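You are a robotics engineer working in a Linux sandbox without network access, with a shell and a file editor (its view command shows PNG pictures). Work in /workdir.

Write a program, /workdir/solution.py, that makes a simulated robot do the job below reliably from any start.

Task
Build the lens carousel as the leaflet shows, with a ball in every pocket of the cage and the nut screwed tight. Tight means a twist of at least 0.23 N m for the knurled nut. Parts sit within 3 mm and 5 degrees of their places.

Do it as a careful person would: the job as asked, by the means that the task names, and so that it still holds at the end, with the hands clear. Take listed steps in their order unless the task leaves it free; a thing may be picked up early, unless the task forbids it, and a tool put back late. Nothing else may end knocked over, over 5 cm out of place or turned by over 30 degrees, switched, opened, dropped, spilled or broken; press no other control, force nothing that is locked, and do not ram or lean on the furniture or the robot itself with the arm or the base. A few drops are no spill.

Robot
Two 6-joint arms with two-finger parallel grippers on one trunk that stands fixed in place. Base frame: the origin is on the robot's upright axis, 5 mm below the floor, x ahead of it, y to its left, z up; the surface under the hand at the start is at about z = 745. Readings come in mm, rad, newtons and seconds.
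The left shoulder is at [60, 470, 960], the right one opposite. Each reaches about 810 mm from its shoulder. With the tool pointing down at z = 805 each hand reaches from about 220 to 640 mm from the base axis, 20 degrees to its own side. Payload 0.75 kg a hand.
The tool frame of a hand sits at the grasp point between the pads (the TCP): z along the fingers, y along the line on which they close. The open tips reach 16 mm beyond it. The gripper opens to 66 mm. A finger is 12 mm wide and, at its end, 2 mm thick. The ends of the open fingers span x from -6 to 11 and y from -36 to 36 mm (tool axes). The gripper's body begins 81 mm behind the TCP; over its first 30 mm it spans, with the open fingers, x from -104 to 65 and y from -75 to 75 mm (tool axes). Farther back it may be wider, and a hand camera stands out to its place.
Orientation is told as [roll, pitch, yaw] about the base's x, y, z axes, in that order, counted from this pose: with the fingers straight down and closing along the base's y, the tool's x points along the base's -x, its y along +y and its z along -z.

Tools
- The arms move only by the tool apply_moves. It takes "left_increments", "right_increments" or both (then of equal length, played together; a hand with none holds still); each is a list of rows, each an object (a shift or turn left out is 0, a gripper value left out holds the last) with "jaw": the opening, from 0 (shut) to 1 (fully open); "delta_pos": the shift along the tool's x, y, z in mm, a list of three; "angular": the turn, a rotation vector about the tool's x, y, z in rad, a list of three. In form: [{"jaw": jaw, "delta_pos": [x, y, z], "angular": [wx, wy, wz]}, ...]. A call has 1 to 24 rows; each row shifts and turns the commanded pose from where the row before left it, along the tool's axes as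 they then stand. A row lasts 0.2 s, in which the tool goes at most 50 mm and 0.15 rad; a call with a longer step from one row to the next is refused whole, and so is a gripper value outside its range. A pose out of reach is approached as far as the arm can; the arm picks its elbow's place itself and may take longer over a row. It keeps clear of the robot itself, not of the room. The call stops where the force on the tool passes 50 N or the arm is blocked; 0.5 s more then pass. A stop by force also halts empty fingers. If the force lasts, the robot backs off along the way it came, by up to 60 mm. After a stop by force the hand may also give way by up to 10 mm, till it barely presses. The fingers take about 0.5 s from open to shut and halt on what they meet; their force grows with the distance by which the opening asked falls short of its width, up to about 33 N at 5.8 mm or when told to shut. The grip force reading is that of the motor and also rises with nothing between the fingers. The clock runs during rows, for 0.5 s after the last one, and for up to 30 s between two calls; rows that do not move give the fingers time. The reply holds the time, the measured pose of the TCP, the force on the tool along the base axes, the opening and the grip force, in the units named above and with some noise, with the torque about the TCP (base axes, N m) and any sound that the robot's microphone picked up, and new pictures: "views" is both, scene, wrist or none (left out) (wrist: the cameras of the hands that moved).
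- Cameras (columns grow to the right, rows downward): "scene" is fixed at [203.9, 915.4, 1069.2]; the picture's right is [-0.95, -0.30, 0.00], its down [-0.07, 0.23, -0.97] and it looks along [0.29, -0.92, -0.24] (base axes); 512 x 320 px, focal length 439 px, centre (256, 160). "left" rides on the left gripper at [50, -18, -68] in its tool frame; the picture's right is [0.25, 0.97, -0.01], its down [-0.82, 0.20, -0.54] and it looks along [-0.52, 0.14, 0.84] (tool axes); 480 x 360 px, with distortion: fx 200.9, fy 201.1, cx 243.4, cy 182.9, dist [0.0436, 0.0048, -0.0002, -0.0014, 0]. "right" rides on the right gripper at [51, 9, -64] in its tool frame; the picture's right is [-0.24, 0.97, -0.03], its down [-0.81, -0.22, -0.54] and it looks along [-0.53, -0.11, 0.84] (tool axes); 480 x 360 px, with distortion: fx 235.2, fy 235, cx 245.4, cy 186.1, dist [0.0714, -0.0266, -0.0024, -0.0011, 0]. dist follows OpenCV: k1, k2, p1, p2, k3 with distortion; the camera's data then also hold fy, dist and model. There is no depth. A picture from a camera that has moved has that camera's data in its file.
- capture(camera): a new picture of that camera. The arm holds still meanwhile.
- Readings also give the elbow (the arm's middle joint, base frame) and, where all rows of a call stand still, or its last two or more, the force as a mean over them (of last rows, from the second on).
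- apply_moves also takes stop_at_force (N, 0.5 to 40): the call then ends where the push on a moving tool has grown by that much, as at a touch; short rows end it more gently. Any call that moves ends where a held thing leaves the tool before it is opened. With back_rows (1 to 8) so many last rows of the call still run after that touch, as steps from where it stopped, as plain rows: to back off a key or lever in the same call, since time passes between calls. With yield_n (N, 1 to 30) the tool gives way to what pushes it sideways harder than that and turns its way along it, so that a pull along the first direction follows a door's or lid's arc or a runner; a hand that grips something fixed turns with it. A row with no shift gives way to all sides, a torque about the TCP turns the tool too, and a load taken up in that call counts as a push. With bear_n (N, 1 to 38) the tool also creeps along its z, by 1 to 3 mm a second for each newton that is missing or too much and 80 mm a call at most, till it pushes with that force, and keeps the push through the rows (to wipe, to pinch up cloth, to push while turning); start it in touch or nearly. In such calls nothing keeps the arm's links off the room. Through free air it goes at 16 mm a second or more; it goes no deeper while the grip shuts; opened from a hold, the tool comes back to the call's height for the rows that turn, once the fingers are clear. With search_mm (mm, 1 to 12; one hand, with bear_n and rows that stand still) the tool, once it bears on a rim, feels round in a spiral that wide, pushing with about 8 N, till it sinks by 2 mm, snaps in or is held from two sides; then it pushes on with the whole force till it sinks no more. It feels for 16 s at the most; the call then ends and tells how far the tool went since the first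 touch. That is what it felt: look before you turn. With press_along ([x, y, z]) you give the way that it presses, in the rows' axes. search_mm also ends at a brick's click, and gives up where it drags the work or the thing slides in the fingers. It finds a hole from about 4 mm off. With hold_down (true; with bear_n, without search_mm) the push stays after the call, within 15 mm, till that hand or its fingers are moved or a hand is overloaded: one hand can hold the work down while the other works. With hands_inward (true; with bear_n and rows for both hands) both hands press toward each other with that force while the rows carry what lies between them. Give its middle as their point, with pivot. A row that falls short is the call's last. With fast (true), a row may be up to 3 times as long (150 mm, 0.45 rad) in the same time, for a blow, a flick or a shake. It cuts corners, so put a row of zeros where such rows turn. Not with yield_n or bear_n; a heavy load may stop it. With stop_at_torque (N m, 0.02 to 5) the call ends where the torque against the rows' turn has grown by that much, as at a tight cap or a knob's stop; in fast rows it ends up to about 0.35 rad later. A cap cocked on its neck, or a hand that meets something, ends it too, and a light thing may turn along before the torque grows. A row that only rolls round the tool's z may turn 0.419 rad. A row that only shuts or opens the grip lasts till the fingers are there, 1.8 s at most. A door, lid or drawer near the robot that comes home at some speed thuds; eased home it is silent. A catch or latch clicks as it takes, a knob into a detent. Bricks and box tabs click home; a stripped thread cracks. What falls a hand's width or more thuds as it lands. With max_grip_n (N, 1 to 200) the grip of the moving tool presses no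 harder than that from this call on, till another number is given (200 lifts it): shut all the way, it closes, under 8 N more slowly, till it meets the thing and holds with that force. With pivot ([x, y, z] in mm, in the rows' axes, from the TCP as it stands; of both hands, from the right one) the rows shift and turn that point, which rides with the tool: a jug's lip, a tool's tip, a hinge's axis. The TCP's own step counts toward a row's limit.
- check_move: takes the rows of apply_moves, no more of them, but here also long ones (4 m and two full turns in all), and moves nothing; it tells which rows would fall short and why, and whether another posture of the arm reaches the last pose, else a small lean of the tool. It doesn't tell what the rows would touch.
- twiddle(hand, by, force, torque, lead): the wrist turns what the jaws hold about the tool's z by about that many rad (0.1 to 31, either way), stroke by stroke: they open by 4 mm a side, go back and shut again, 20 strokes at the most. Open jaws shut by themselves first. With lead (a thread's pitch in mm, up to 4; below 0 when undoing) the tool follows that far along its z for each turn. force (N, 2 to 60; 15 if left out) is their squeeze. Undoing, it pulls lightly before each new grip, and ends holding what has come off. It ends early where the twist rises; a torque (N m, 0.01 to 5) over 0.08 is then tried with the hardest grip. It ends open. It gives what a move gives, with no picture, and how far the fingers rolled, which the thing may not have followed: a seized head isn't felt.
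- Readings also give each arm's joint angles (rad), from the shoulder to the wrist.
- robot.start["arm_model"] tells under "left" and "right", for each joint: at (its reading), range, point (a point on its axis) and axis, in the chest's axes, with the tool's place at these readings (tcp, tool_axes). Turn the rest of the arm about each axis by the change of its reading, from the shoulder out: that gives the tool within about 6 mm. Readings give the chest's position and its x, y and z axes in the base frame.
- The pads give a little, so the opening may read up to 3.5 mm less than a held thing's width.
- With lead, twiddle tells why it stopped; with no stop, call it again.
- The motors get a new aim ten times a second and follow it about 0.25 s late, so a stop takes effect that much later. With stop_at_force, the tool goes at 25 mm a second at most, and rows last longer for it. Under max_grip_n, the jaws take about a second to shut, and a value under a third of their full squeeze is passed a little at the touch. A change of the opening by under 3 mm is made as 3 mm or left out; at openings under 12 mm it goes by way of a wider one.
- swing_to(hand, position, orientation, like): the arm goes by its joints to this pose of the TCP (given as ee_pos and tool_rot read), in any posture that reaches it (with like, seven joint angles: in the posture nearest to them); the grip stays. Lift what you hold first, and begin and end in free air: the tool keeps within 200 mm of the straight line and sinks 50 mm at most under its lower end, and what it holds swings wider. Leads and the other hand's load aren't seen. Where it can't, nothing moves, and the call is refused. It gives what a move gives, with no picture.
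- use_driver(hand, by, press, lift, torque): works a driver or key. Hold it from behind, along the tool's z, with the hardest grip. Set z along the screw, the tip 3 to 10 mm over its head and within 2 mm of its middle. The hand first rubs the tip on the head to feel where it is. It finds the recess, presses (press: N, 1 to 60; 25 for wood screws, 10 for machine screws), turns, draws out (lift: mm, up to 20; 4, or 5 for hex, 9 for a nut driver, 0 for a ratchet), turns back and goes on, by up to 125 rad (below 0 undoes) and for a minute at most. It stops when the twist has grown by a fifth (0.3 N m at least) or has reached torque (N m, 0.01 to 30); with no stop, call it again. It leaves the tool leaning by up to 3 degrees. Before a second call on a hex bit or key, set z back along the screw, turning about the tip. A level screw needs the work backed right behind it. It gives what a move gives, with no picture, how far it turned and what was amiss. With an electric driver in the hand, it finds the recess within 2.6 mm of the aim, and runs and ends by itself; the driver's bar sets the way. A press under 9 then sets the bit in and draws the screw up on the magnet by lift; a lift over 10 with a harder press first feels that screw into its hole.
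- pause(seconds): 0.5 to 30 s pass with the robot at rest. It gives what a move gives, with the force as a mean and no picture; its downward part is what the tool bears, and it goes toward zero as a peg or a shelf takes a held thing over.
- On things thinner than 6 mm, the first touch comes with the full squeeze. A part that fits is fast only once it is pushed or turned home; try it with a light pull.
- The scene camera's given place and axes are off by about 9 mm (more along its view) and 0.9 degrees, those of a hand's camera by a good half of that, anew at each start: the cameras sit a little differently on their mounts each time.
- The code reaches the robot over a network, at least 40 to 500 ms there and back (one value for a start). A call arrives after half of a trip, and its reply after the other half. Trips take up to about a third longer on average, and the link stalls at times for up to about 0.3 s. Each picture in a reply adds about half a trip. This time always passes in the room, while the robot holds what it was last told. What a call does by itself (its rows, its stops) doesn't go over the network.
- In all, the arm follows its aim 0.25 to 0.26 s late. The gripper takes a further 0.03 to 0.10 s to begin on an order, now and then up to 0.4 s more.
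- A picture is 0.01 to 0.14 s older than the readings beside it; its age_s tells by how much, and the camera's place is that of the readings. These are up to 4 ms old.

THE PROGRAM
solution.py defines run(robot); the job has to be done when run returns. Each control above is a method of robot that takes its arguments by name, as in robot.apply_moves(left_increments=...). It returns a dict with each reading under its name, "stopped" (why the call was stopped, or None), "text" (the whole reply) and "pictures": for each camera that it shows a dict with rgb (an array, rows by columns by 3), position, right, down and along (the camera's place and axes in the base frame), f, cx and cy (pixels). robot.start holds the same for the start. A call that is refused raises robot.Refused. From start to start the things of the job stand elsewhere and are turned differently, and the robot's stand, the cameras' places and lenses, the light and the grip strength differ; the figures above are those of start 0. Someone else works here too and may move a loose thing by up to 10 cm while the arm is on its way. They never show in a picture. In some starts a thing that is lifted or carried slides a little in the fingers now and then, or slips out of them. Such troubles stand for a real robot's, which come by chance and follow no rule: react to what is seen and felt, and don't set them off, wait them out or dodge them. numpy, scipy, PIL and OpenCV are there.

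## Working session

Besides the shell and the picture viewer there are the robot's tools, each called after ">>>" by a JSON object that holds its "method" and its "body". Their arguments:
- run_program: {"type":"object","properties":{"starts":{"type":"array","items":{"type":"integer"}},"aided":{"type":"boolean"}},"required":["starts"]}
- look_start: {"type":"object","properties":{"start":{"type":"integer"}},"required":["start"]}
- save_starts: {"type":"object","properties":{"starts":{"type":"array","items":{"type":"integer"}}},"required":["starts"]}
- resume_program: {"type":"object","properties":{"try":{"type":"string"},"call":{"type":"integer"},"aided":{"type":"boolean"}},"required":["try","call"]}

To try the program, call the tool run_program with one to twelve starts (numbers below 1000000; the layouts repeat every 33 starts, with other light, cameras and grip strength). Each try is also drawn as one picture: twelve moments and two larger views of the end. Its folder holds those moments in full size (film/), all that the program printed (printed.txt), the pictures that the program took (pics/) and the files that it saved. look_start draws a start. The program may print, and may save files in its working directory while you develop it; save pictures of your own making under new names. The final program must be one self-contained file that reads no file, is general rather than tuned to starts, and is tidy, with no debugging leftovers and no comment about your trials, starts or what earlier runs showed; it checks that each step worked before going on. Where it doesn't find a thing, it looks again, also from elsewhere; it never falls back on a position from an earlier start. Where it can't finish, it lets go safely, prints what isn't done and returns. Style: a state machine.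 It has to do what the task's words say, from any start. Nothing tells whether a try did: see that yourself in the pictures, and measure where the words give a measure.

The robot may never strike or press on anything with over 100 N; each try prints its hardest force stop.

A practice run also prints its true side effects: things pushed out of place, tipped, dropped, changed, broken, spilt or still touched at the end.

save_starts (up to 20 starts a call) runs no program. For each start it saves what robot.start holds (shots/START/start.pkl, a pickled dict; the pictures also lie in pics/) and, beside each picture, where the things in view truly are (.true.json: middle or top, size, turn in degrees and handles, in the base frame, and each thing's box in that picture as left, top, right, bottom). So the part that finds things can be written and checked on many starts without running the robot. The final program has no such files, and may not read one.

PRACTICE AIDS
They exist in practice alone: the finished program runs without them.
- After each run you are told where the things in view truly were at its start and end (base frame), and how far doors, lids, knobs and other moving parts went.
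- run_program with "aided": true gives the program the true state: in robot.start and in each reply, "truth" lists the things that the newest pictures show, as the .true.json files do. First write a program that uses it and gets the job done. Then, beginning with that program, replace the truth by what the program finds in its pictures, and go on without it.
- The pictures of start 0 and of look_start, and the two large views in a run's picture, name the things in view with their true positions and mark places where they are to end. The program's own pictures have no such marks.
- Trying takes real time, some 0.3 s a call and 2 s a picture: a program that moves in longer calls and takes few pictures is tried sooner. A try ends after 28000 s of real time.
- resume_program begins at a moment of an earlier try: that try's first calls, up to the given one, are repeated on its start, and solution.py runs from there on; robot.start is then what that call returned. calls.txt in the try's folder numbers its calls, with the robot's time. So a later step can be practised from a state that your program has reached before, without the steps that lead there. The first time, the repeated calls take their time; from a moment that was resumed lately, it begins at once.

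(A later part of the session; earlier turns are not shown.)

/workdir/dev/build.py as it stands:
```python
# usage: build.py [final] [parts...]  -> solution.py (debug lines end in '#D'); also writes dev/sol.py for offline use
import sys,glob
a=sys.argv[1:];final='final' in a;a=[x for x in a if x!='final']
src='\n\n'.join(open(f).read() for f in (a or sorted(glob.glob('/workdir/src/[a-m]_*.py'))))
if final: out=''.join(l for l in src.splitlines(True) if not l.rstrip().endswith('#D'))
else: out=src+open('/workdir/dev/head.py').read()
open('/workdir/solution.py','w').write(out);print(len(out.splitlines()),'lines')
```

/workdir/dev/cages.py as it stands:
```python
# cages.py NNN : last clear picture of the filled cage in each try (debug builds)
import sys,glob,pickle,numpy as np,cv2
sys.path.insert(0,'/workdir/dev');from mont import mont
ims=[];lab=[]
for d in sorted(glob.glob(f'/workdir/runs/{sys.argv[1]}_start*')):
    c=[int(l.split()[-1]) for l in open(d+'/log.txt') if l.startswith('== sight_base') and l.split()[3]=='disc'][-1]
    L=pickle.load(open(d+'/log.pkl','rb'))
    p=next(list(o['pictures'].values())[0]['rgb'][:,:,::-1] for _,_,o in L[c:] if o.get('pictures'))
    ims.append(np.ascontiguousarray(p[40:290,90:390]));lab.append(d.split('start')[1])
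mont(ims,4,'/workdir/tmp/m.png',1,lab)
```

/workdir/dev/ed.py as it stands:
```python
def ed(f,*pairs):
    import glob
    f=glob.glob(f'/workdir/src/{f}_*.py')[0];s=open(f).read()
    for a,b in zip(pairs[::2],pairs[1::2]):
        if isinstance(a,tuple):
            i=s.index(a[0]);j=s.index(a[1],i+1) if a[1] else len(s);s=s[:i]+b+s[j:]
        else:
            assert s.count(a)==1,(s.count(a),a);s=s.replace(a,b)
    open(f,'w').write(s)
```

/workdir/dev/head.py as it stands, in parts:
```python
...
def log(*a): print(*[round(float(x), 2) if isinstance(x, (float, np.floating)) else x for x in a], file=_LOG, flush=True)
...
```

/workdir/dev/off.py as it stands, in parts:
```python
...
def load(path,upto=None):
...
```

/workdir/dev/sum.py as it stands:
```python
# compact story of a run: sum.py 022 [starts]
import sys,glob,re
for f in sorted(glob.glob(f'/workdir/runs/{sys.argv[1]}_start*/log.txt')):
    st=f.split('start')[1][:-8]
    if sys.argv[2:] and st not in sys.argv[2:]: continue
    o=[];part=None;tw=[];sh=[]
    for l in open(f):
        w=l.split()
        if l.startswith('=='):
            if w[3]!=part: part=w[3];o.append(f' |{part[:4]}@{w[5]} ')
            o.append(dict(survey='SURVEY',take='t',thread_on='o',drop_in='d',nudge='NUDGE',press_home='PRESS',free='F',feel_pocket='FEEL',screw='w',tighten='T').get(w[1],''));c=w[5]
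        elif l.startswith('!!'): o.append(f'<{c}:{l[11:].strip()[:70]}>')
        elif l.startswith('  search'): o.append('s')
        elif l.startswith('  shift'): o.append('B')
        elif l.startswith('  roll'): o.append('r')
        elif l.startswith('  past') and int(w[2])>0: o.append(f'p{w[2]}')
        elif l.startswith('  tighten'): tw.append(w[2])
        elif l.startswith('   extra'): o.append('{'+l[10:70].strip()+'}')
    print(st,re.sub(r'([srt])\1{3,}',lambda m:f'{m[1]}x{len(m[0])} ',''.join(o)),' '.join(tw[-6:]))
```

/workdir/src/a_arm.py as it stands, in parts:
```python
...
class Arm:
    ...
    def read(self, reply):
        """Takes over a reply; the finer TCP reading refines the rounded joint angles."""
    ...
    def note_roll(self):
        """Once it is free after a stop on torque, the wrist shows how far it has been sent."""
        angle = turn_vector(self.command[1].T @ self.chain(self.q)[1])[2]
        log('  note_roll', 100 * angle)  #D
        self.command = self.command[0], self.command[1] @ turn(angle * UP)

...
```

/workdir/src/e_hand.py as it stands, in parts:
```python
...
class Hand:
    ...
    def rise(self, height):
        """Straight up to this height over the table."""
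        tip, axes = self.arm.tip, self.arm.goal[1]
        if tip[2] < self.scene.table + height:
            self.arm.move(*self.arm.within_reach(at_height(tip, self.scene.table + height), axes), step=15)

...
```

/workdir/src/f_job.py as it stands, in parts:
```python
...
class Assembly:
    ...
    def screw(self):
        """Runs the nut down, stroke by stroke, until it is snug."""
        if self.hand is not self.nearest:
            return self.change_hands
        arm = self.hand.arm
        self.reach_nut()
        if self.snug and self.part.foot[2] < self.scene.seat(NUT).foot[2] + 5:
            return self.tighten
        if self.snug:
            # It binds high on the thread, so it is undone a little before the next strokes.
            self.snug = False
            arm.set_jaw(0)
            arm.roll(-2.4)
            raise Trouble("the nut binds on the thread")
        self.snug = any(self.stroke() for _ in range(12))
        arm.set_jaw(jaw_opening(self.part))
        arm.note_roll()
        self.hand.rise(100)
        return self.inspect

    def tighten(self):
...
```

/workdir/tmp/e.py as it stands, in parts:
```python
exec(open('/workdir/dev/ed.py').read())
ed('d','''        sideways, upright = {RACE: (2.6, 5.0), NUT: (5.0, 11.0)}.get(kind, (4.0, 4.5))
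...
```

View /workdir/tmp/m.png

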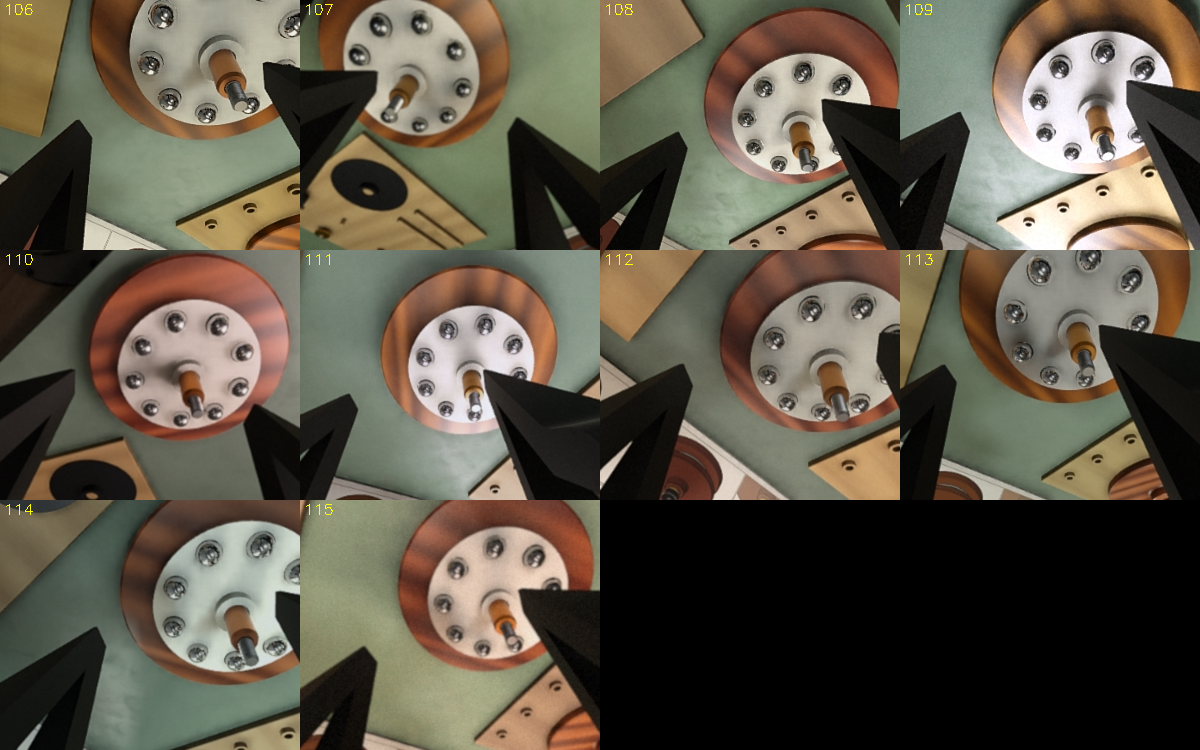

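```bash
cd /workdir && for d in runs/034_*; do echo $d; grep -B3 -A2 "note_roll" $d/log.txt | grep -v "^==" | cut -c1-200; grep "mv" $d/log.txt | tail -1| cut -c1-200; done
```

```text
runs/034_start106
   mv l [343.8  72.  818.3] e [-0.1 -0.1 -0.1] trim [-0.3 -1.2  4.4] F [1.1, -2.0, 7.7] 31.9 press 3
   stop left stopped in row 24 (left hand): the torque grew by the amount asked; the commanded pose is now the measured one
  roll -2.41 -0.18 [344.6  74.5 817.2] [1.2, -1.4, 1.5]
  note_roll -1.9
   mv l [344.6  74.5 841.9] e [-0.2 -2.   2.6] trim [-0.3 -1.2  4.4] F [1.1, -1.2, -1.8] 44.9
   mv l [280.  500.  971.8] e [-2.6 -0.3  1.5] trim [1.2 1.2 2.6] F [2.2, 0.5, 0.7] 42.6
runs/034_start107
   mv l [271.6 190.5 819.8] e [ 0.1  0.1 -0. ] trim [-2.7 -1.9  1.7] F [-0.1, 0.8, 16.0] 29.1 press 3
   stop left stopped in row 24 (left hand): the torque grew by the amount asked; the commanded pose is now the measured one
  roll -2.35 -0.31 [272.4 191.9 818.2] [1.1, -1.0, 0.0]
  note_roll -4.02
   mv l [272.5 191.9 848.4] e [-3.2 -0.4  1.2] trim [-2.7 -1.9  1.7] F [0.0, -0.3, -3.5] 42.9
   mv l [280.  500.  978.5] e [-0.9 -3.2 -0.2] trim [ 0.1 -0.8  0.5] F [2.0, 0.5, -0.3] 40.8
runs/034_start108
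   mv l [360.2  84.9 821.8] e [ 0.  -0.   0.1] trim [-0.9  0.4  2.4] F [2.1, -2.7, 6.9] 31.6 press 3
   stop left stopped in row 17 (left hand): the torque grew by the amount asked; the commanded pose is now the measured one
  roll -0.79 -0.16 [360.9  90.  821.3] [2.2, 0.3, 2.4]
  note_roll -1.62
   mv l [359.8  90.  846.2] e [-4.3 -0.1 -0.7] trim [-0.9  0.4  2.4] F [-0.5, -0.4, -2.5] 45.6
   mv l [280. 500. 974.] e [-1.2 -1.5  2.6] trim [3.2 0.7 3.4] F [2.7, 0.7, 0.1] 43.9
runs/034_start109
   mv l [342.2 108.2 809.9] e [ 0.1 -0.   0.1] trim [-3.3 -0.3  0.5] F [-1.4, 1.1, 0.4] 31.6 press 3
   stop left stopped in row 14 (left hand): the torque grew by the amount asked; the commanded pose is now the measured one
  roll 0.13 -0.18 [341.1 112.3 809.7] [-0.5, 2.8, 2.2]
  note_roll -2.45
   mv l [341.6 111.3 834.6] e [-3.7  0.2 -1.8] trim [-3.3 -0.3  0.5] F [-0.2, 0.0, -1.0] 44.5
   mv l [280.  500.  964.9] e [-1.8 -1.  -0.7] trim [ 0.7 -0.1  2.4] F [1.9, -0.2, 0.1] 42.5
runs/034_start110
   mv l [355.3 188.5 806. ] e [ 0.1  0.  -0.2] trim [-1.6  0.3  0.5] F [0.0, 0.0, 7.9] 27.9 press 3
   stop left stopped in row 14 (left hand): the torque grew by the amount asked; the commanded pose is now the measured one
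  roll 0.04 -0.34 [352.4 192.2 804.8] [-0.2, -0.4, 0.8]
  note_roll -4.08
   mv l [352.2 191.8 837.1] e [-2.7  2.6 -1.1] trim [-1.6  0.3  0.5] F [-0.4, 0.3, -2.4] 41.8
   mv l [280.  500.  967.4] e [-1.3 -2.   0.7] trim [ 0.3 -0.2  1.2] F [0.8, -0.1, -1.1] 40.1
runs/034_start111
   mv l [396.9  40.5 821.4] e [ 0.1 -0.1 -0.1] trim [-0.1 -2.5  7.8] F [0.1, -0.4, 10.1] 29.8 press 3
   stop left stopped in row 6 (left hand): the torque grew by the amount asked; the commanded pose is now the measured one
  roll 1.83 -0.36 [396.   40.5 821.1] [2.5, -2.8, 3.0]
  note_roll -0.25
   mv l [396.4  40.1 847.4] e [-1.2  0.4  3.5] trim [-0.1 -2.5  7.8] F [0.0, 1.0, -1.7] 43.7
   mv l [256.  491.4 980.9] e [-19.6  -8.2   3.7] trim [ 0.8 -1.7  4.3] F [2.5, 0.1, 1.9] 42.8
runs/034_start112
   mv l [429.7  57.9 826.4] e [-0.4  0.9 -0.8] trim [-0.5 -0.1  2.8] F [-0.2, 1.1, -1.7] 45.4
   mv l [429.6  58.7 825.8] e [ 0.2 -0.1  0.1] trim [-0.4 -0.4  3.1] F [1.1, -1.4, 6.7] 31.4 press 3
  roll -2.84 0.16 [429.8  59.2 824.2] [0.3, 0.1, 0.8]
  note_roll 0.42
   mv l [430.7  59.8 846.3] e [-1.2  0.8 -3.2] trim [-0.4 -0.4  3.1] F [0.6, 0.1, -1.8] 46.2
   mv l [280.  500.  976.2] e [ 2.4 -2.1  5.6] trim [ 0.1 -1.2  5.3] F [2.4, 0.5, 0.5] 43.1
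runs/034_start113
   mv r [396.5  -5.  819.4] e [ 0.  -0.1 -0. ] trim [-1.2  0.9  2.5] F [-5.7, -7.5, 1.1] 31.6 press 3
   stop right stopped in row 6 (right hand): the torque grew by the amount asked; the commanded pose is now the measured one
  roll -1.97 -0.29 [396.4  -5.5 819.2] [1.6, 4.9, 6.1]
  note_roll -0.09
   mv r [396.3  -5.4 841.2] e [ 0.4 -3.  -4.1] trim [-1.2  0.9  2.5] F [0.9, 0.8, -2.2] 45.6
   mv r [ 280.  -500.   971.5] e [16.8 -1.1  3.4] trim [-1.5  3.5  5.9] F [2.4, -1.6, 0.7] 44.6
runs/034_start114
   mv l [338.2  87.5 804.1] e [ 0.  -0.  -0.1] trim [-0.2 -1.8  4.3] F [0.0, -1.6, 10.7] 31.1 press 3
   stop left stopped in row 4 (left hand): the torque grew by the amount asked; the commanded pose is now the measured one
  roll 2.44 -0.35 [337.1  86.7 804.1] [0.7, -0.8, 1.4]
  note_roll -4.28
   mv l [336.9  87.7 828. ] e [-1.6 -0.4  0.5] trim [-0.2 -1.8  4.3] F [0.5, -0.4, -1.3] 44.8
   mv l [280.  500.  957.9] e [-0.8 -2.4  1.9] trim [ 0.5 -1.4  3.2] F [2.2, 0.1, -0.3] 42.3
runs/034_start115
   mv l [408.3  39.3 815.1] e [-0.  -0.1  0.1] trim [2.3 2.4 5. ] F [4.7, -6.4, 0.1] 29.8 press 3
   stop left stopped in row 21 (left hand): the torque grew by the amount asked; the commanded pose is now the measured one
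  roll -1.72 -0.4 [409.4  44.5 814.6] [-0.8, 0.4, 1.5]
  note_roll -3.78
   mv l [408.8  44.1 844. ] e [-1.6  1.6  0.4] trim [2.3 2.4 5. ] F [-0.7, 0.2, -2.0] 42.7
   mv l [280. 500. 974.] e [-3.7 -2.2  3.4] trim [2.3 0.2 4.2] F [2.7, 0.4, 0.4] 40.7
```

```bash
cd /workdir && cat > tmp/r.py <<'EOF'
import pickle,sys,numpy as np
for s in (111,113,114):
    L=pickle.load(open(f'/workdir/runs/034_start{s}/log.pkl','rb'))
    i=max(i for i,(n,k,o) in enumerate(L) if o.get('stopped') and 'torque' in o['stopped'])
    h='left' if 'left_increments' in L[i][1] else 'right'
    print(s)
    for j in range(i,i+4):
        n,k,o=L[j];rows=k.get(h+'_increments',[])
        print(' ',j,len(rows),np.round(np.sum([r.get('angular',[0,0,0]) for r in rows] or [[0,0,0]],0),3),o[h+'_joint angles'][-1],o[h+'_tool_rot'],o[h+'_ft_torque'],o[h+'_grip_width'],o['time'],(o['stopped'] or '')[:200])
EOF
python tmp/r.py
```

```text
111
  682 24 [0.  0.  5.7] 1.834 [0.01, -0.017, 0.926] [0.31, 0.41, -0.36] 29.8 953.2 stopped in row 6 (left hand): the torque grew by the amount asked; the commanded pose is now the measured one
  683 1 [0 0 0] 1.836 [0.007, -0.017, 0.929] [0.09, 0.08, -0.01] 43.7 954.6 
  684 2 [0.026 0.017 0.   ] 1.878 [0.005, -0.012, 0.974] [-0.06, -0.09, -0.04] 43.7 955.7 
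  685 1 [0 0 0] 1.878 [0.005, -0.011, 0.974] [-0.07, -0.1, 0.02] 65.7 956.7 
113
  658 24 [0.  0.  5.7] -1.965 [0.007, -0.014, 2.903] [-0.38, 0.0, -0.29] 31.6 849.7 stopped in row 6 (right hand): the torque grew by the amount asked; the commanded pose is now the measured one
  659 1 [0 0 0] -1.965 [0.007, -0.012, 2.904] [-0.09, 0.03, 0.04] 45.6 851.1 
  660 2 [0.025 0.005 0.001] -2.0 [0.009, -0.019, 2.932] [-0.02, -0.1, 0.0] 45.6 852.1 
  661 1 [0 0 0] -2.0 [0.009, -0.019, 2.932] [0.05, -0.03, 0.0] 65.6 853.0 
114
  643 24 [0.  0.  5.7] 2.435 [-0.07, -0.03, 1.423] [-0.19, 0.29, -0.35] 30.8 1155.2 stopped in row 4 (left hand): the torque grew by the amount asked; the commanded pose is now the measured one
  644 1 [0 0 0] 2.478 [-0.068, -0.03, 1.466] [-0.11, -0.04, 0.0] 44.8 1156.5 
  645 2 [0.011 0.026 0.026] 2.445 [-0.07, -0.026, 1.438] [-0.08, -0.1, -0.05] 44.8 1157.9 
  646 1 [0 0 0] 2.44 [-0.066, -0.023, 1.437] [-0.06, -0.05, -0.05] 65.8 1159.3 
```

```bash
cd /workdir && python - <<'EOF'
import glob,collections,re
n=0;C=collections.Counter();ex=collections.defaultdict(list)
for f in sorted(glob.glob('runs/0*_start*/log.txt')):
    r=int(f[5:8])
    if r<19: continue
    n+=1;part=st=None
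    for l in open(f):
        if l.startswith('=='):
            w=l.split()
            if len(w)>3: st,part=w[1],w[3]
        elif l.startswith('!!'):
            m=re.sub(r'\d+','',l[11:].strip())[:60].replace('left hand','hand').replace('right hand','hand')
            if 'held thing' in m or r>=26:
                C[(st,part,m)]+=1;ex[(st,part,m)].append(f[5:8]+'/'+f.split('start')[1][:-8])
print(n)
for k,v in sorted(C.items(),key=lambda kv:kv[0][2]): print(v,k,sorted(set(ex[k]))[:6])
EOF
```

```text
108
1 ('sight_base', 'cage', 'hand out of reach, approached as far as the arm can') ['031/105']
2 ('recover', 'ball', 'hand out of reach, approached as far as the arm can') ['031/74']
1 ('thread_on', 'race', 'hand out of reach, approached as far as the arm can') ['031/81']
1 ('recover', 'ball', 'stopped in row  (hand): the force on the tool passed i') ['031/74']
1 ('take', 'ball', 'stopped in row  (hand): the force on the tool passed it') ['027/84']
2 ('thread_on', 'disc', 'stopped in row  (hand): the held thing left the tool; ') ['021/45', '023/54']
7 ('thread_on', 'race', 'stopped in row  (hand): the held thing left the tool; ') ['022/36', '023/49', '027/83', '029/86', '030/104', '034/109']
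6 ('take', 'race', 'stopped in row  (hand): the held thing left the tool; ') ['023/54', '028/84', '029/101']
1 ('take', 'cage', 'stopped in row  (hand): the held thing left the tool; ') ['023/61']
1 ('thread_on', 'nut', 'stopped in row  (hand): the held thing left the tool; ') ['028/75']
1 ('take', 'disc', 'stopped in row  (hand): the held thing left the tool; ') ['028/84']
1 ('thread_on', 'cage', 'stopped in row  (hand): the held thing left the tool; ') ['031/77']
3 ('thread_on', 'platter', 'stopped in row  (hand): the held thing left the tool; t') ['020/44', '023/61', '028/79']
4 ('take', 'platter', 'stopped in row  (hand): the held thing left the tool; t') ['020/45', '028/74', '030/104', '034/111']
4 ('screw', '[]', 'stopped in row  (hand): the held thing left the tool; t') ['021/36']
3 ('fetch_base', 'race', 'stopped in row  (hand): the held thing left the tool; t') ['027/84', '028/84', '030/91']
1 ('thread_on', 'race', 'stopped in row  (hand): the held thing left the tool; t') ['027/97']
1 ('thread_on', 'disc', 'stopped in row  (hand): the held thing left the tool; t') ['028/79']
1 ('take', 'ball', 'the ball is not in the fingers') ['029/100']
1 ('drop_in', 'ball', 'the base is not to be seen') ['027/84']
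1 ('take', 'cage', 'the cage is not in the fingers') ['031/105']
10 ('take', 'ball', 'the fingers do not get down beside the ball') ['027/82', '027/84']
1 ('thread_on', 'nut', 'the hand cannot get there') ['027/65']
1 ('take', 'washer', 'the hand cannot get there') ['028/74']
27 ('thread_on', 'cage', 'the hand cannot get there') ['031/105', '031/77', '031/81']
4 ('feel_pocket', 'ball', 'the hand cannot get there') ['031/74']
1 ('thread_on', 'washer', 'the hand cannot get there') ['034/110']
2 ('recover', 'cage', 'the hand is held up') ['031/105', '031/77']
10 ('release', 'ball', 'the hand is held up') ['031/74']
10 ('recover', 'ball', 'the hand is held up') ['031/74']
1 ('take', 'cage', 'the hand is held up') ['031/77']
1 ('recover', 'race', 'the hand is held up') ['031/81']
1 ('release', 'race', 'the hand is held up') ['031/81']
1 ('tighten', '[]', 'the hand is held up') ['034/111']
1 ('thread_on', 'platter', 'the platter does not go on') ['030/105']
```

```bash
cd /workdir && python - <<'EOF'
exec(open('/workdir/dev/ed.py').read())
ed('f', """        arm.note_roll()
        self.hand.rise(100)
""", """        self.hand.rise(100)
        arm.note_roll()
""")
ed('a', "Once it is free after a stop on torque, the wrist shows how far it has been sent.", "Once it has moved freely after a stop on torque, the wrist shows how far it has been sent.")
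EOF
python dev/build.py
```

```text
1954 lines
```

>>> {"method": "run_program", "body": {"starts": [116,117,118,119,120,121,122,123,124,125], "aided": false}}

```text
start 116: the program ran to its end; ended at 991 s after 766 calls; force stops 0; side effects: none; picture: runs/035_start116/film.png
truly, at the start (base frame, mm): spindle base middle [398.0, 46.0, 778.0], turned -74.0 degrees; grooved race middle [465.0, -137.0, 757.0], turned -88.0 degrees; bronze bush middle [293.0, -321.0, 767.0], turned -16.0 degrees; ball cage middle [468.0, -274.0, 752.0], turned 49.0 degrees; steel ball middle [239.0, 444.0, 754.0], turned -146.0 degrees; steel ball middle [383.0, 453.0, 754.0], turned 164.0 degrees; steel ball middle [277.0, 341.0, 754.0], turned -96.0 degrees; steel ball middle [256.0, 302.0, 758.0], turned -91.0 degrees; steel ball middle [258.0, 212.0, 754.0], turned -115.0 degrees; steel ball middle [483.0, 198.0, 754.0], turned 8.0 degrees; steel ball middle [403.0, 156.0, 745.0], turned 22.0 degrees; steel ball middle [388.0, 210.0, 754.0], turned 134.0 degrees; steel ball middle [492.0, 309.0, 754.0], turned 6.0 degrees; thrust disc middle [339.0, -136.0, 752.0], turned 111.0 degrees; acacia platter middle [388.0, 349.0, 758.0], turned 60.0 degrees; brass washer middle [363.0, -306.0, 754.0], turned -85.0 degrees
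truly, at the end (base frame, mm): spindle base middle [334.0, 22.0, 778.0], turned -74.0 degrees; grooved race middle [334.0, 21.0, 757.0], turned -111.0 degrees; ball cage middle [334.0, 22.0, 766.0], turned 81.0 degrees; acacia platter middle [334.0, 22.0, 788.0], turned 13.0 degrees; brass washer middle [334.0, 22.0, 803.0], turned -108.0 degrees; knurled nut middle [334.0, 22.0, 812.0], turned -147.0 degrees; platter board middle [361.0, 334.0, 746.0], turned -92.0 degrees; bearing board middle [402.0, -207.0, 749.0], turned -91.0 degrees
The carousel is built and the nut is tight.

start 117: the program ran to its end; ended at 1086 s after 841 calls; force stops 0; side effects: none; picture: runs/035_start117/film.png
truly, at the start (base frame, mm): spindle base middle [490.0, 14.0, 789.0], turned -72.0 degrees; grooved race middle [548.0, -190.0, 767.0], turned 119.0 degrees; bronze bush middle [656.0, -327.0, 769.0], turned -97.0 degrees; ball cage middle [574.0, -324.0, 763.0], turned -25.0 degrees; steel ball middle [236.0, 380.0, 764.0], turned 159.0 degrees; steel ball middle [297.0, 341.0, 764.0], turned 7.0 degrees; steel ball middle [290.0, 382.0, 764.0], turned 33.0 degrees; steel ball middle [279.0, 229.0, 769.0], turned -78.0 degrees; steel ball middle [408.0, 208.0, 764.0], turned 98.0 degrees; steel ball middle [356.0, 144.0, 764.0], turned 151.0 degrees; steel ball middle [587.0, 329.0, 756.0], turned 147.0 degrees; steel ball middle [334.0, 179.0, 764.0], turned -103.0 degrees; steel ball middle [497.0, 129.0, 756.0], turned -79.0 degrees; thrust disc middle [414.0, -220.0, 762.0], turned -93.0 degrees; acacia platter middle [399.0, 307.0, 769.0], turned -160.0 degrees; brass washer middle [479.0, -381.0, 765.0], turned 101.0 degrees
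truly, at the end (base frame, mm): spindle base middle [407.0, 38.0, 789.0], turned -70.0 degrees; grooved race middle [407.0, 37.0, 767.0], turned 91.0 degrees; ball cage middle [406.0, 38.0, 777.0], turned 11.0 degrees; acacia platter middle [407.0, 38.0, 799.0], turned 170.0 degrees; brass washer middle [408.0, 38.0, 814.0], turned 164.0 degrees; knurled nut middle [407.0, 38.0, 824.0], turned 6.0 degrees; platter board middle [378.0, 282.0, 756.0], turned -77.0 degrees; bearing board middle [493.0, -275.0, 759.0], turned -77.0 degrees
The carousel is built and the nut is tight.

start 118: the program ran to its end; ended at 1006 s after 694 calls; force stops 0; side effects: none; picture: runs/035_start118/film.png
truly, at the start (base frame, mm): spindle base middle [460.0, 116.0, 793.0], turned -85.0 degrees; grooved race middle [477.0, -69.0, 770.0], turned 81.0 degrees; bronze bush middle [394.0, -189.0, 781.0], turned -175.0 degrees; ball cage middle [554.0, -241.0, 765.0], turned -39.0 degrees; steel ball middle [337.0, 515.0, 772.0], turned -93.0 degrees; steel ball middle [335.0, 296.0, 767.0], turned 175.0 degrees; steel ball middle [519.0, 260.0, 767.0], turned -20.0 degrees; steel ball middle [363.0, 387.0, 767.0], turned -31.0 degrees; steel ball middle [322.0, 346.0, 767.0], turned -65.0 degrees; steel ball middle [339.0, 466.0, 773.0], turned 145.0 degrees; steel ball middle [440.0, 245.0, 758.0], turned -156.0 degrees; steel ball middle [570.0, 315.0, 767.0], turned -118.0 degrees; steel ball middle [461.0, 294.0, 767.0], turned 32.0 degrees; thrust disc middle [339.0, -71.0, 765.0], turned -162.0 degrees; acacia platter middle [473.0, 417.0, 772.0], turned 139.0 degrees; brass washer middle [377.0, -252.0, 767.0], turned 118.0 degrees
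truly, at the end (base frame, mm): spindle base middle [334.0, 110.0, 793.0], turned -88.0 degrees; grooved race middle [334.0, 110.0, 770.0], turned 136.0 degrees; ball cage middle [334.0, 110.0, 780.0], turned 0.0 degrees; acacia platter middle [334.0, 110.0, 804.0], turned 93.0 degrees; brass washer middle [334.0, 110.0, 820.0], turned 100.0 degrees; knurled nut middle [334.0, 110.0, 830.0], turned -128.0 degrees; platter board middle [446.0, 396.0, 758.0], turned -94.0 degrees
The carousel is built and the nut is tight.

start 119: the program ran to its end; ended at 957 s after 682 calls; force stops 0; side effects: none; picture: runs/035_start119/film.png
truly, at the start (base frame, mm): spindle base middle [501.0, 70.0, 778.0], turned -96.0 degrees; grooved race middle [551.0, -127.0, 756.0], turned -79.0 degrees; bronze bush middle [485.0, -206.0, 767.0], turned 19.0 degrees; ball cage middle [658.0, -268.0, 750.0], turned 42.0 degrees; steel ball middle [294.0, 268.0, 753.0], turned 102.0 degrees; steel ball middle [286.0, 236.0, 759.0], turned -9.0 degrees; steel ball middle [335.0, 157.0, 753.0], turned -158.0 degrees; steel ball middle [441.0, 233.0, 753.0], turned -119.0 degrees; steel ball middle [532.0, 222.0, 753.0], turned 104.0 degrees; steel ball middle [399.0, 188.0, 758.0], turned 165.0 degrees; steel ball middle [439.0, 190.0, 753.0], turned -164.0 degrees; thrust disc middle [415.0, -155.0, 751.0], turned 145.0 degrees; acacia platter middle [395.0, 330.0, 758.0], turned 129.0 degrees; brass washer middle [478.0, -322.0, 754.0], turned 84.0 degrees; knurled nut middle [384.0, -309.0, 753.0], turned 22.0 degrees; platter board middle [379.0, 302.0, 745.0], turned -73.0 degrees
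truly, at the end (base frame, mm): spindle base middle [399.0, 32.0, 778.0], turned -73.0 degrees; grooved race middle [399.0, 33.0, 756.0], turned -59.0 degrees; ball cage middle [399.0, 33.0, 766.0], turned 79.0 degrees; acacia platter middle [399.0, 32.0, 789.0], turned 99.0 degrees; brass washer middle [399.0, 31.0, 804.0], turned 111.0 degrees; knurled nut middle [399.0, 32.0, 814.0], turned 172.0 degrees; platter board middle [378.0, 302.0, 745.0], turned -73.0 degrees; bearing board middle [496.0, -210.0, 748.0], turned -78.0 degrees
The carousel is built and the nut is tight.

start 120: the program ran to its end; ended at 1047 s after 753 calls; force stops 0; side effects: none; picture: runs/035_start120/film.png
truly, at the start (base frame, mm): spindle base middle [465.0, 47.0, 785.0], turned -73.0 degrees; grooved race middle [509.0, -148.0, 765.0], turned -105.0 degrees; bronze bush middle [603.0, -271.0, 766.0], turned 169.0 degrees; ball cage middle [520.0, -281.0, 761.0], turned 96.0 degrees; steel ball middle [315.0, 299.0, 762.0], turned -3.0 degrees; steel ball middle [465.0, 194.0, 762.0], turned 8.0 degrees; steel ball middle [331.0, 270.0, 762.0], turned -96.0 degrees; steel ball middle [418.0, 140.0, 754.0], turned 157.0 degrees; steel ball middle [350.0, 150.0, 762.0], turned -93.0 degrees; steel ball middle [530.0, 253.0, 762.0], turned -108.0 degrees; steel ball middle [438.0, 206.0, 762.0], turned 77.0 degrees; steel ball middle [336.0, 182.0, 767.0], turned 71.0 degrees; steel ball middle [523.0, 236.0, 762.0], turned 12.0 degrees; thrust disc middle [387.0, -160.0, 760.0], turned 162.0 degrees; acacia platter middle [428.0, 313.0, 766.0], turned -173.0 degrees; brass washer middle [423.0, -319.0, 762.0], turned 91.0 degrees
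truly, at the end (base frame, mm): spindle base middle [402.0, 41.0, 785.0], turned -71.0 degrees; grooved race middle [401.0, 41.0, 765.0], turned -48.0 degrees; ball cage middle [402.0, 41.0, 773.0], turned 130.0 degrees; acacia platter middle [401.0, 41.0, 794.0], turned 160.0 degrees; brass washer middle [402.0, 41.0, 809.0], turned 98.0 degrees; knurled nut middle [402.0, 41.0, 818.0], turned 116.0 degrees; platter board middle [412.0, 287.0, 754.0], turned -71.0 degrees; bearing board middle [453.0, -222.0, 757.0], turned -86.0 degrees
The carousel is built and the nut is tight.

start 121: the program ran to its end; ended at 1034 s after 876 calls; force stops 0; side effects: none; picture: runs/035_start121/film.png
truly, at the start (base frame, mm): spindle base middle [466.0, 51.0, 777.0], turned -77.0 degrees; grooved race middle [577.0, -143.0, 754.0], turned 92.0 degrees; bronze bush middle [513.0, -244.0, 765.0], turned 44.0 degrees; ball cage middle [701.0, -343.0, 749.0], turned 154.0 degrees; steel ball middle [435.0, 224.0, 750.0], turned 45.0 degrees; steel ball middle [334.0, 168.0, 750.0], turned 101.0 degrees; steel ball middle [292.0, 371.0, 750.0], turned 97.0 degrees; steel ball middle [313.0, 315.0, 750.0], turned 142.0 degrees; steel ball middle [316.0, 203.0, 750.0], turned 154.0 degrees; steel ball middle [353.0, 182.0, 755.0], turned -79.0 degrees; steel ball middle [395.0, 213.0, 750.0], turned -109.0 degrees; steel ball middle [316.0, 262.0, 750.0], turned 99.0 degrees; steel ball middle [521.0, 220.0, 757.0], turned -22.0 degrees; thrust disc middle [441.0, -187.0, 748.0], turned 5.0 degrees; acacia platter middle [421.0, 343.0, 755.0], turned -55.0 degrees; brass washer middle [522.0, -358.0, 751.0], turned 116.0 degrees
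truly, at the end (base frame, mm): spindle base middle [405.0, 32.0, 777.0], turned -77.0 degrees; grooved race middle [404.0, 32.0, 754.0], turned 114.0 degrees; ball cage middle [405.0, 33.0, 764.0], turned -176.0 degrees; acacia platter middle [406.0, 33.0, 788.0], turned -117.0 degrees; brass washer middle [405.0, 31.0, 805.0], turned 86.0 degrees; knurled nut middle [405.0, 32.0, 815.0], turned 122.0 degrees; platter board middle [400.0, 315.0, 741.0], turned -79.0 degrees; bearing board middle [527.0, -240.0, 745.0], turned -73.0 degrees
The carousel is built and the nut is tight.

start 122: the program ran to its end; ended at 1237 s after 806 calls; force stops 0; side effects: none; picture: runs/035_start122/film.png
truly, at the start (base frame, mm): spindle base middle [526.0, 97.0, 790.0], turned -84.0 degrees; grooved race middle [511.0, -74.0, 768.0], turned -72.0 degrees; bronze bush middle [344.0, -285.0, 779.0], turned -13.0 degrees; ball cage middle [546.0, -293.0, 762.0], turned 77.0 degrees; steel ball middle [419.0, 438.0, 765.0], turned -162.0 degrees; steel ball middle [431.0, 415.0, 770.0], turned -93.0 degrees; steel ball middle [471.0, 417.0, 765.0], turned -87.0 degrees; steel ball middle [412.0, 313.0, 765.0], turned -31.0 degrees; steel ball middle [618.0, 255.0, 765.0], turned 75.0 degrees; steel ball middle [653.0, 244.0, 765.0], turned 111.0 degrees; steel ball middle [525.0, 219.0, 765.0], turned -98.0 degrees; steel ball middle [453.0, 258.0, 765.0], turned -119.0 degrees; steel ball middle [640.0, 210.0, 765.0], turned -117.0 degrees; thrust disc middle [375.0, -87.0, 763.0], turned 148.0 degrees; acacia platter middle [562.0, 369.0, 770.0], turned 158.0 degrees; brass washer middle [420.0, -255.0, 766.0], turned 66.0 degrees
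truly, at the end (base frame, mm): spindle base middle [371.0, 85.0, 790.0], turned -48.0 degrees; grooved race middle [371.0, 84.0, 768.0], turned -79.0 degrees; ball cage middle [372.0, 85.0, 778.0], turned 116.0 degrees; acacia platter middle [371.0, 86.0, 800.0], turned 117.0 degrees; brass washer middle [371.0, 84.0, 815.0], turned 140.0 degrees; knurled nut middle [371.0, 85.0, 825.0], turned -107.0 degrees; platter board middle [536.0, 351.0, 757.0], turned -92.0 degrees
The carousel is built and the nut is tight.

start 123: the program ran to its end; ended at 1023 s after 738 calls; force stops 0; side effects: none; picture: runs/035_start123/film.png
truly, at the start (base frame, mm): spindle base middle [456.0, 43.0, 787.0], turned -90.0 degrees; grooved race middle [478.0, -189.0, 765.0], turned -97.0 degrees; bronze bush middle [307.0, -270.0, 776.0], turned -125.0 degrees; ball cage middle [490.0, -361.0, 761.0], turned -108.0 degrees; steel ball middle [562.0, 193.0, 762.0], turned 117.0 degrees; steel ball middle [431.0, 423.0, 762.0], turned -70.0 degrees; steel ball middle [445.0, 222.0, 762.0], turned -127.0 degrees; steel ball middle [389.0, 402.0, 762.0], turned 78.0 degrees; steel ball middle [332.0, 249.0, 767.0], turned -101.0 degrees; steel ball middle [339.0, 206.0, 762.0], turned -33.0 degrees; steel ball middle [595.0, 200.0, 753.0], turned 56.0 degrees; steel ball middle [428.0, 148.0, 753.0], turned -139.0 degrees; steel ball middle [475.0, 206.0, 762.0], turned 29.0 degrees; thrust disc middle [343.0, -150.0, 760.0], turned 42.0 degrees; acacia platter middle [485.0, 320.0, 767.0], turned 7.0 degrees; brass washer middle [320.0, -327.0, 763.0], turned -91.0 degrees
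truly, at the end (base frame, mm): spindle base middle [412.0, 26.0, 787.0], turned -123.0 degrees; grooved race middle [412.0, 26.0, 765.0], turned -81.0 degrees; ball cage middle [412.0, 26.0, 775.0], turned -113.0 degrees; acacia platter middle [412.0, 26.0, 798.0], turned -70.0 degrees; brass washer middle [412.0, 26.0, 814.0], turned -159.0 degrees; knurled nut middle [412.0, 26.0, 823.0], turned -99.0 degrees; platter board middle [456.0, 304.0, 754.0], turned -101.0 degrees; bearing board middle [386.0, -234.0, 757.0], turned -106.0 degrees
The carousel is built and the nut is tight.

start 124: the program ran to its end; ended at 1079 s after 754 calls; force stops 0; side effects: none; picture: runs/035_start124/film.png
truly, at the start (base frame, mm): spindle base middle [524.0, 30.0, 784.0], turned -62.0 degrees; grooved race middle [613.0, -174.0, 762.0], turned -92.0 degrees; bronze bush middle [536.0, -266.0, 773.0], turned 152.0 degrees; ball cage middle [637.0, -316.0, 757.0], turned 76.0 degrees; steel ball middle [358.0, 372.0, 759.0], turned 40.0 degrees; steel ball middle [395.0, 216.0, 759.0], turned -20.0 degrees; steel ball middle [333.0, 163.0, 759.0], turned 177.0 degrees; steel ball middle [531.0, 257.0, 759.0], turned -58.0 degrees; steel ball middle [481.0, 204.0, 759.0], turned 20.0 degrees; steel ball middle [431.0, 163.0, 765.0], turned 57.0 degrees; steel ball middle [404.0, 273.0, 759.0], turned -100.0 degrees; steel ball middle [560.0, 262.0, 759.0], turned 99.0 degrees; steel ball middle [372.0, 326.0, 759.0], turned 79.0 degrees; thrust disc middle [473.0, -201.0, 757.0], turned 26.0 degrees; acacia platter middle [536.0, 372.0, 764.0], turned -79.0 degrees; knurled nut middle [457.0, -296.0, 759.0], turned -46.0 degrees
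truly, at the end (base frame, mm): spindle base middle [412.0, 55.0, 784.0], turned -47.0 degrees; grooved race middle [411.0, 55.0, 762.0], turned -101.0 degrees; ball cage middle [411.0, 55.0, 772.0], turned 98.0 degrees; acacia platter middle [412.0, 55.0, 795.0], turned -135.0 degrees; brass washer middle [412.0, 55.0, 811.0], turned 127.0 degrees; knurled nut middle [412.0, 55.0, 821.0], turned -126.0 degrees; platter board middle [432.0, 286.0, 750.0], turned -86.0 degrees; bearing board middle [554.0, -259.0, 753.0], turned -80.0 degrees
The carousel is built and the nut is tight.

start 125: the program ran to its end; ended at 1966 s after 1374 calls; force stops 0; side effects: table left was pushed out of place; picture: runs/035_start125/film.png
truly, at the start (base frame, mm): spindle base middle [456.0, 29.0, 785.0], turned -112.0 degrees; grooved race middle [479.0, -173.0, 762.0], turned 64.0 degrees; bronze bush middle [228.0, -300.0, 774.0], turned 49.0 degrees; ball cage middle [332.0, -139.0, 757.0], turned 27.0 degrees; steel ball middle [559.0, 147.0, 759.0], turned 120.0 degrees; steel ball middle [421.0, 346.0, 759.0], turned 15.0 degrees; steel ball middle [420.0, 412.0, 759.0], turned -116.0 degrees; steel ball middle [377.0, 285.0, 764.0], turned -101.0 degrees; steel ball middle [398.0, 232.0, 759.0], turned 88.0 degrees; steel ball middle [525.0, 189.0, 759.0], turned 178.0 degrees; steel ball middle [566.0, 82.0, 749.0], turned -71.0 degrees; steel ball middle [575.0, 189.0, 759.0], turned 18.0 degrees; steel ball middle [605.0, 173.0, 759.0], turned -178.0 degrees; thrust disc middle [444.0, -317.0, 756.0], turned -101.0 degrees; acacia platter middle [532.0, 311.0, 764.0], turned -57.0 degrees; brass washer middle [323.0, -330.0, 759.0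], turned -108.0 degrees
truly, at the end (base frame, mm): spindle base middle [399.0, 39.0, 785.0], turned -109.0 degrees; grooved race middle [398.0, 39.0, 762.0], turned 113.0 degrees; bronze bush middle [398.0, 39.0, 789.0], turned -75.0 degrees; ball cage middle [398.0, 40.0, 772.0], turned 16.0 degrees; steel ball middle [444.0, 53.0, 772.0], turned -131.0 degrees; steel ball middle [358.0, 10.0, 772.0], turned -88.0 degrees; steel ball middle [443.0, 20.0, 772.0], turned -146.0 degrees; steel ball middle [392.0, 88.0, 772.0], turned 145.0 degrees; steel ball middle [419.0, -4.0, 772.0], turned 53.0 degrees; steel ball middle [386.0, -7.0, 772.0], turned 173.0 degrees; steel ball middle [425.0, 79.0, 772.0], turned -19.0 degrees; steel ball middle [349.0, 43.0, 772.0], turned -51.0 degrees; steel ball middle [849.0, 125.0, 749.0], turned -29.0 degrees; thrust disc middle [444.0, -317.0, 756.0], turned -101.0 degrees; acacia platter middle [602.0, 192.0, 776.0], turned -72.0 degrees; brass washer middle [323.0, -330.0, 759.0], turned -108.0 degrees
Not done: the ball is not in place; the disc is not in place; the platter is not in place; the washer is not in place; the nut is not in place; the nut is not tight
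The last trouble was: the ball does not go into its pocket
```

```bash
cd /workdir && python dev/sum.py 035
```

```text
116  |None@1 SURVEY |race@38 to |bush@87 to |cage@120 to |ball@159 tdtdtdtdtdssstdsx4 tdsx7 tdsx6 tssstd |disc@502 to |plat@541 to |wash@577 to |nut@608 top4 |[]@644 wwrx8 wT 0.22 0.38 0.41
117  |None@1 SURVEY |race@38 Bto |bush@99 top5 |cage@144 to |ball@186 tdtdtdtdtdtdtdsx7 tdssstsx7 td |disc@502 top1 |plat@542 to |wash@579 to |nut@612 to |[]@640 wwrx7 wT 0.32 0.31 0.35 0.4 0.16 0.33
118  |None@1 SURVEY |race@38 Bto |bush@97 to |cage@127 to |ball@171 tdtdtdtdtdtdt<330:the fingers do not get down beside the ball>tdt<373:the fingers do not get down beside the ball>tdssstd |disc@456 to |plat@492 to |wash@528 to |nut@558 top1 |[]@586 wwrx8 wT 0.15 0.34 0.42 0.41
119  |None@1 SURVEY |race@38 Bto |bush@99 to |cage@132 to |ball@169 tdtdtdtdtdtdtdtdtd |disc@407 to |plat@443 to |wash@478 top1 |nut@512 to |[]@540 wwrx8 wT 0.33 0.39 0.38 0.41 0.4 0.41
120  |None@1 SURVEY |race@38 Bto |bush@98 top1 |cage@138 to |ball@177 tdtdtdtdtdtdtdtdstd |disc@436 to |plat@473 to |wash@511 top1 |nut@541 top4 |[]@579 wwrx6 wT 0.39 0.33 0.41 0.45 0.42 0.46
121  |None@1 SURVEY |race@38 Bto |bush@105 top1 |cage@137 to |ball@175 tdtdtdtdtdtdtdtdtd |disc@416 to |plat@452 to |wash@490 top1 |nut@524 to |[]@554 wwrx5 wT<612:the nut does not get tight>wrrrwT 0.3 0.3 0.35 0.39 0.42 0.43
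122  |None@1 SURVEY |race@38 Bto |bush@100 to |cage@128 to |ball@169 tdFEELtdtdtdtdtdtdssstdsx8 t<449:the ball is not in the fingers>t<468:the ball is not in the fingers>t<484:the ball is not in the fingers>tstd |disc@545 to |plat@586 to |wash@623 to |nut@654 top1 |[]@686 wwrx7 wT 0.31 0.41 0.4 0.42 0.44 0.42
123  |None@1 SURVEY |race@38 Bto |bush@98 to |cage@124 to |ball@163 tdtdtdtdtdtdtdssstdtstd |disc@438 to |plat@477 to |wash@516 to |nut@549 sstop1 |[]@587 wwrx7 wT 0.37 0.35 0.43 0.42 0.42 0.39
124  |None@1 SURVEY |race@38 Bt<68:stopped in row 4 (right hand): the held thing left the tool; the comma>sto |bush@133 top1 |cage@167 to |ball@209 tdtdtdtdtdtdtdtdssstd |disc@457 to |plat@496 to |wash@534 top1 |nut@568 top1 |[]@601 wwrx8 wT 0.38 0.39 0.38 0.43 0.41 0.43
125  |None@1 SURVEY |race@38 Bto |bush@97 ssto |cage@136 to |ball@175 tdtdtdtdtdtdtd<346:the base is not to be seen>FEEL<360:the fingers do not get down beside the ball>FEEL<373:the fingers do not get down beside the ball>FEEL<386:the fingers do not get down beside the ball>FEEL<399:the fingers do not get down beside the ball>BFEEL<425:the fingers do not get down beside the ball>FEEL<441:the fingers do not get down beside the ball>FEEL<457:the fingers do not get down beside the ball>FEEL<472:the fingers do not get down beside the ball>FEEL<488:the fingers do not get down beside the ball>FEEL<504:the fingers do not get down beside the ball>FEEL<519:the fingers do not get down beside the ball>FEELFEEL<548:the fingers do not get down beside the ball>FEELtttd<598:the ball does not go into its pocket>td<634:the ball does not go into its pocket>sx14 ttdsx8 tstsx11 SURVEYtsstdsx11 tsx24 SURVEYsx46 SURVEYs 
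```

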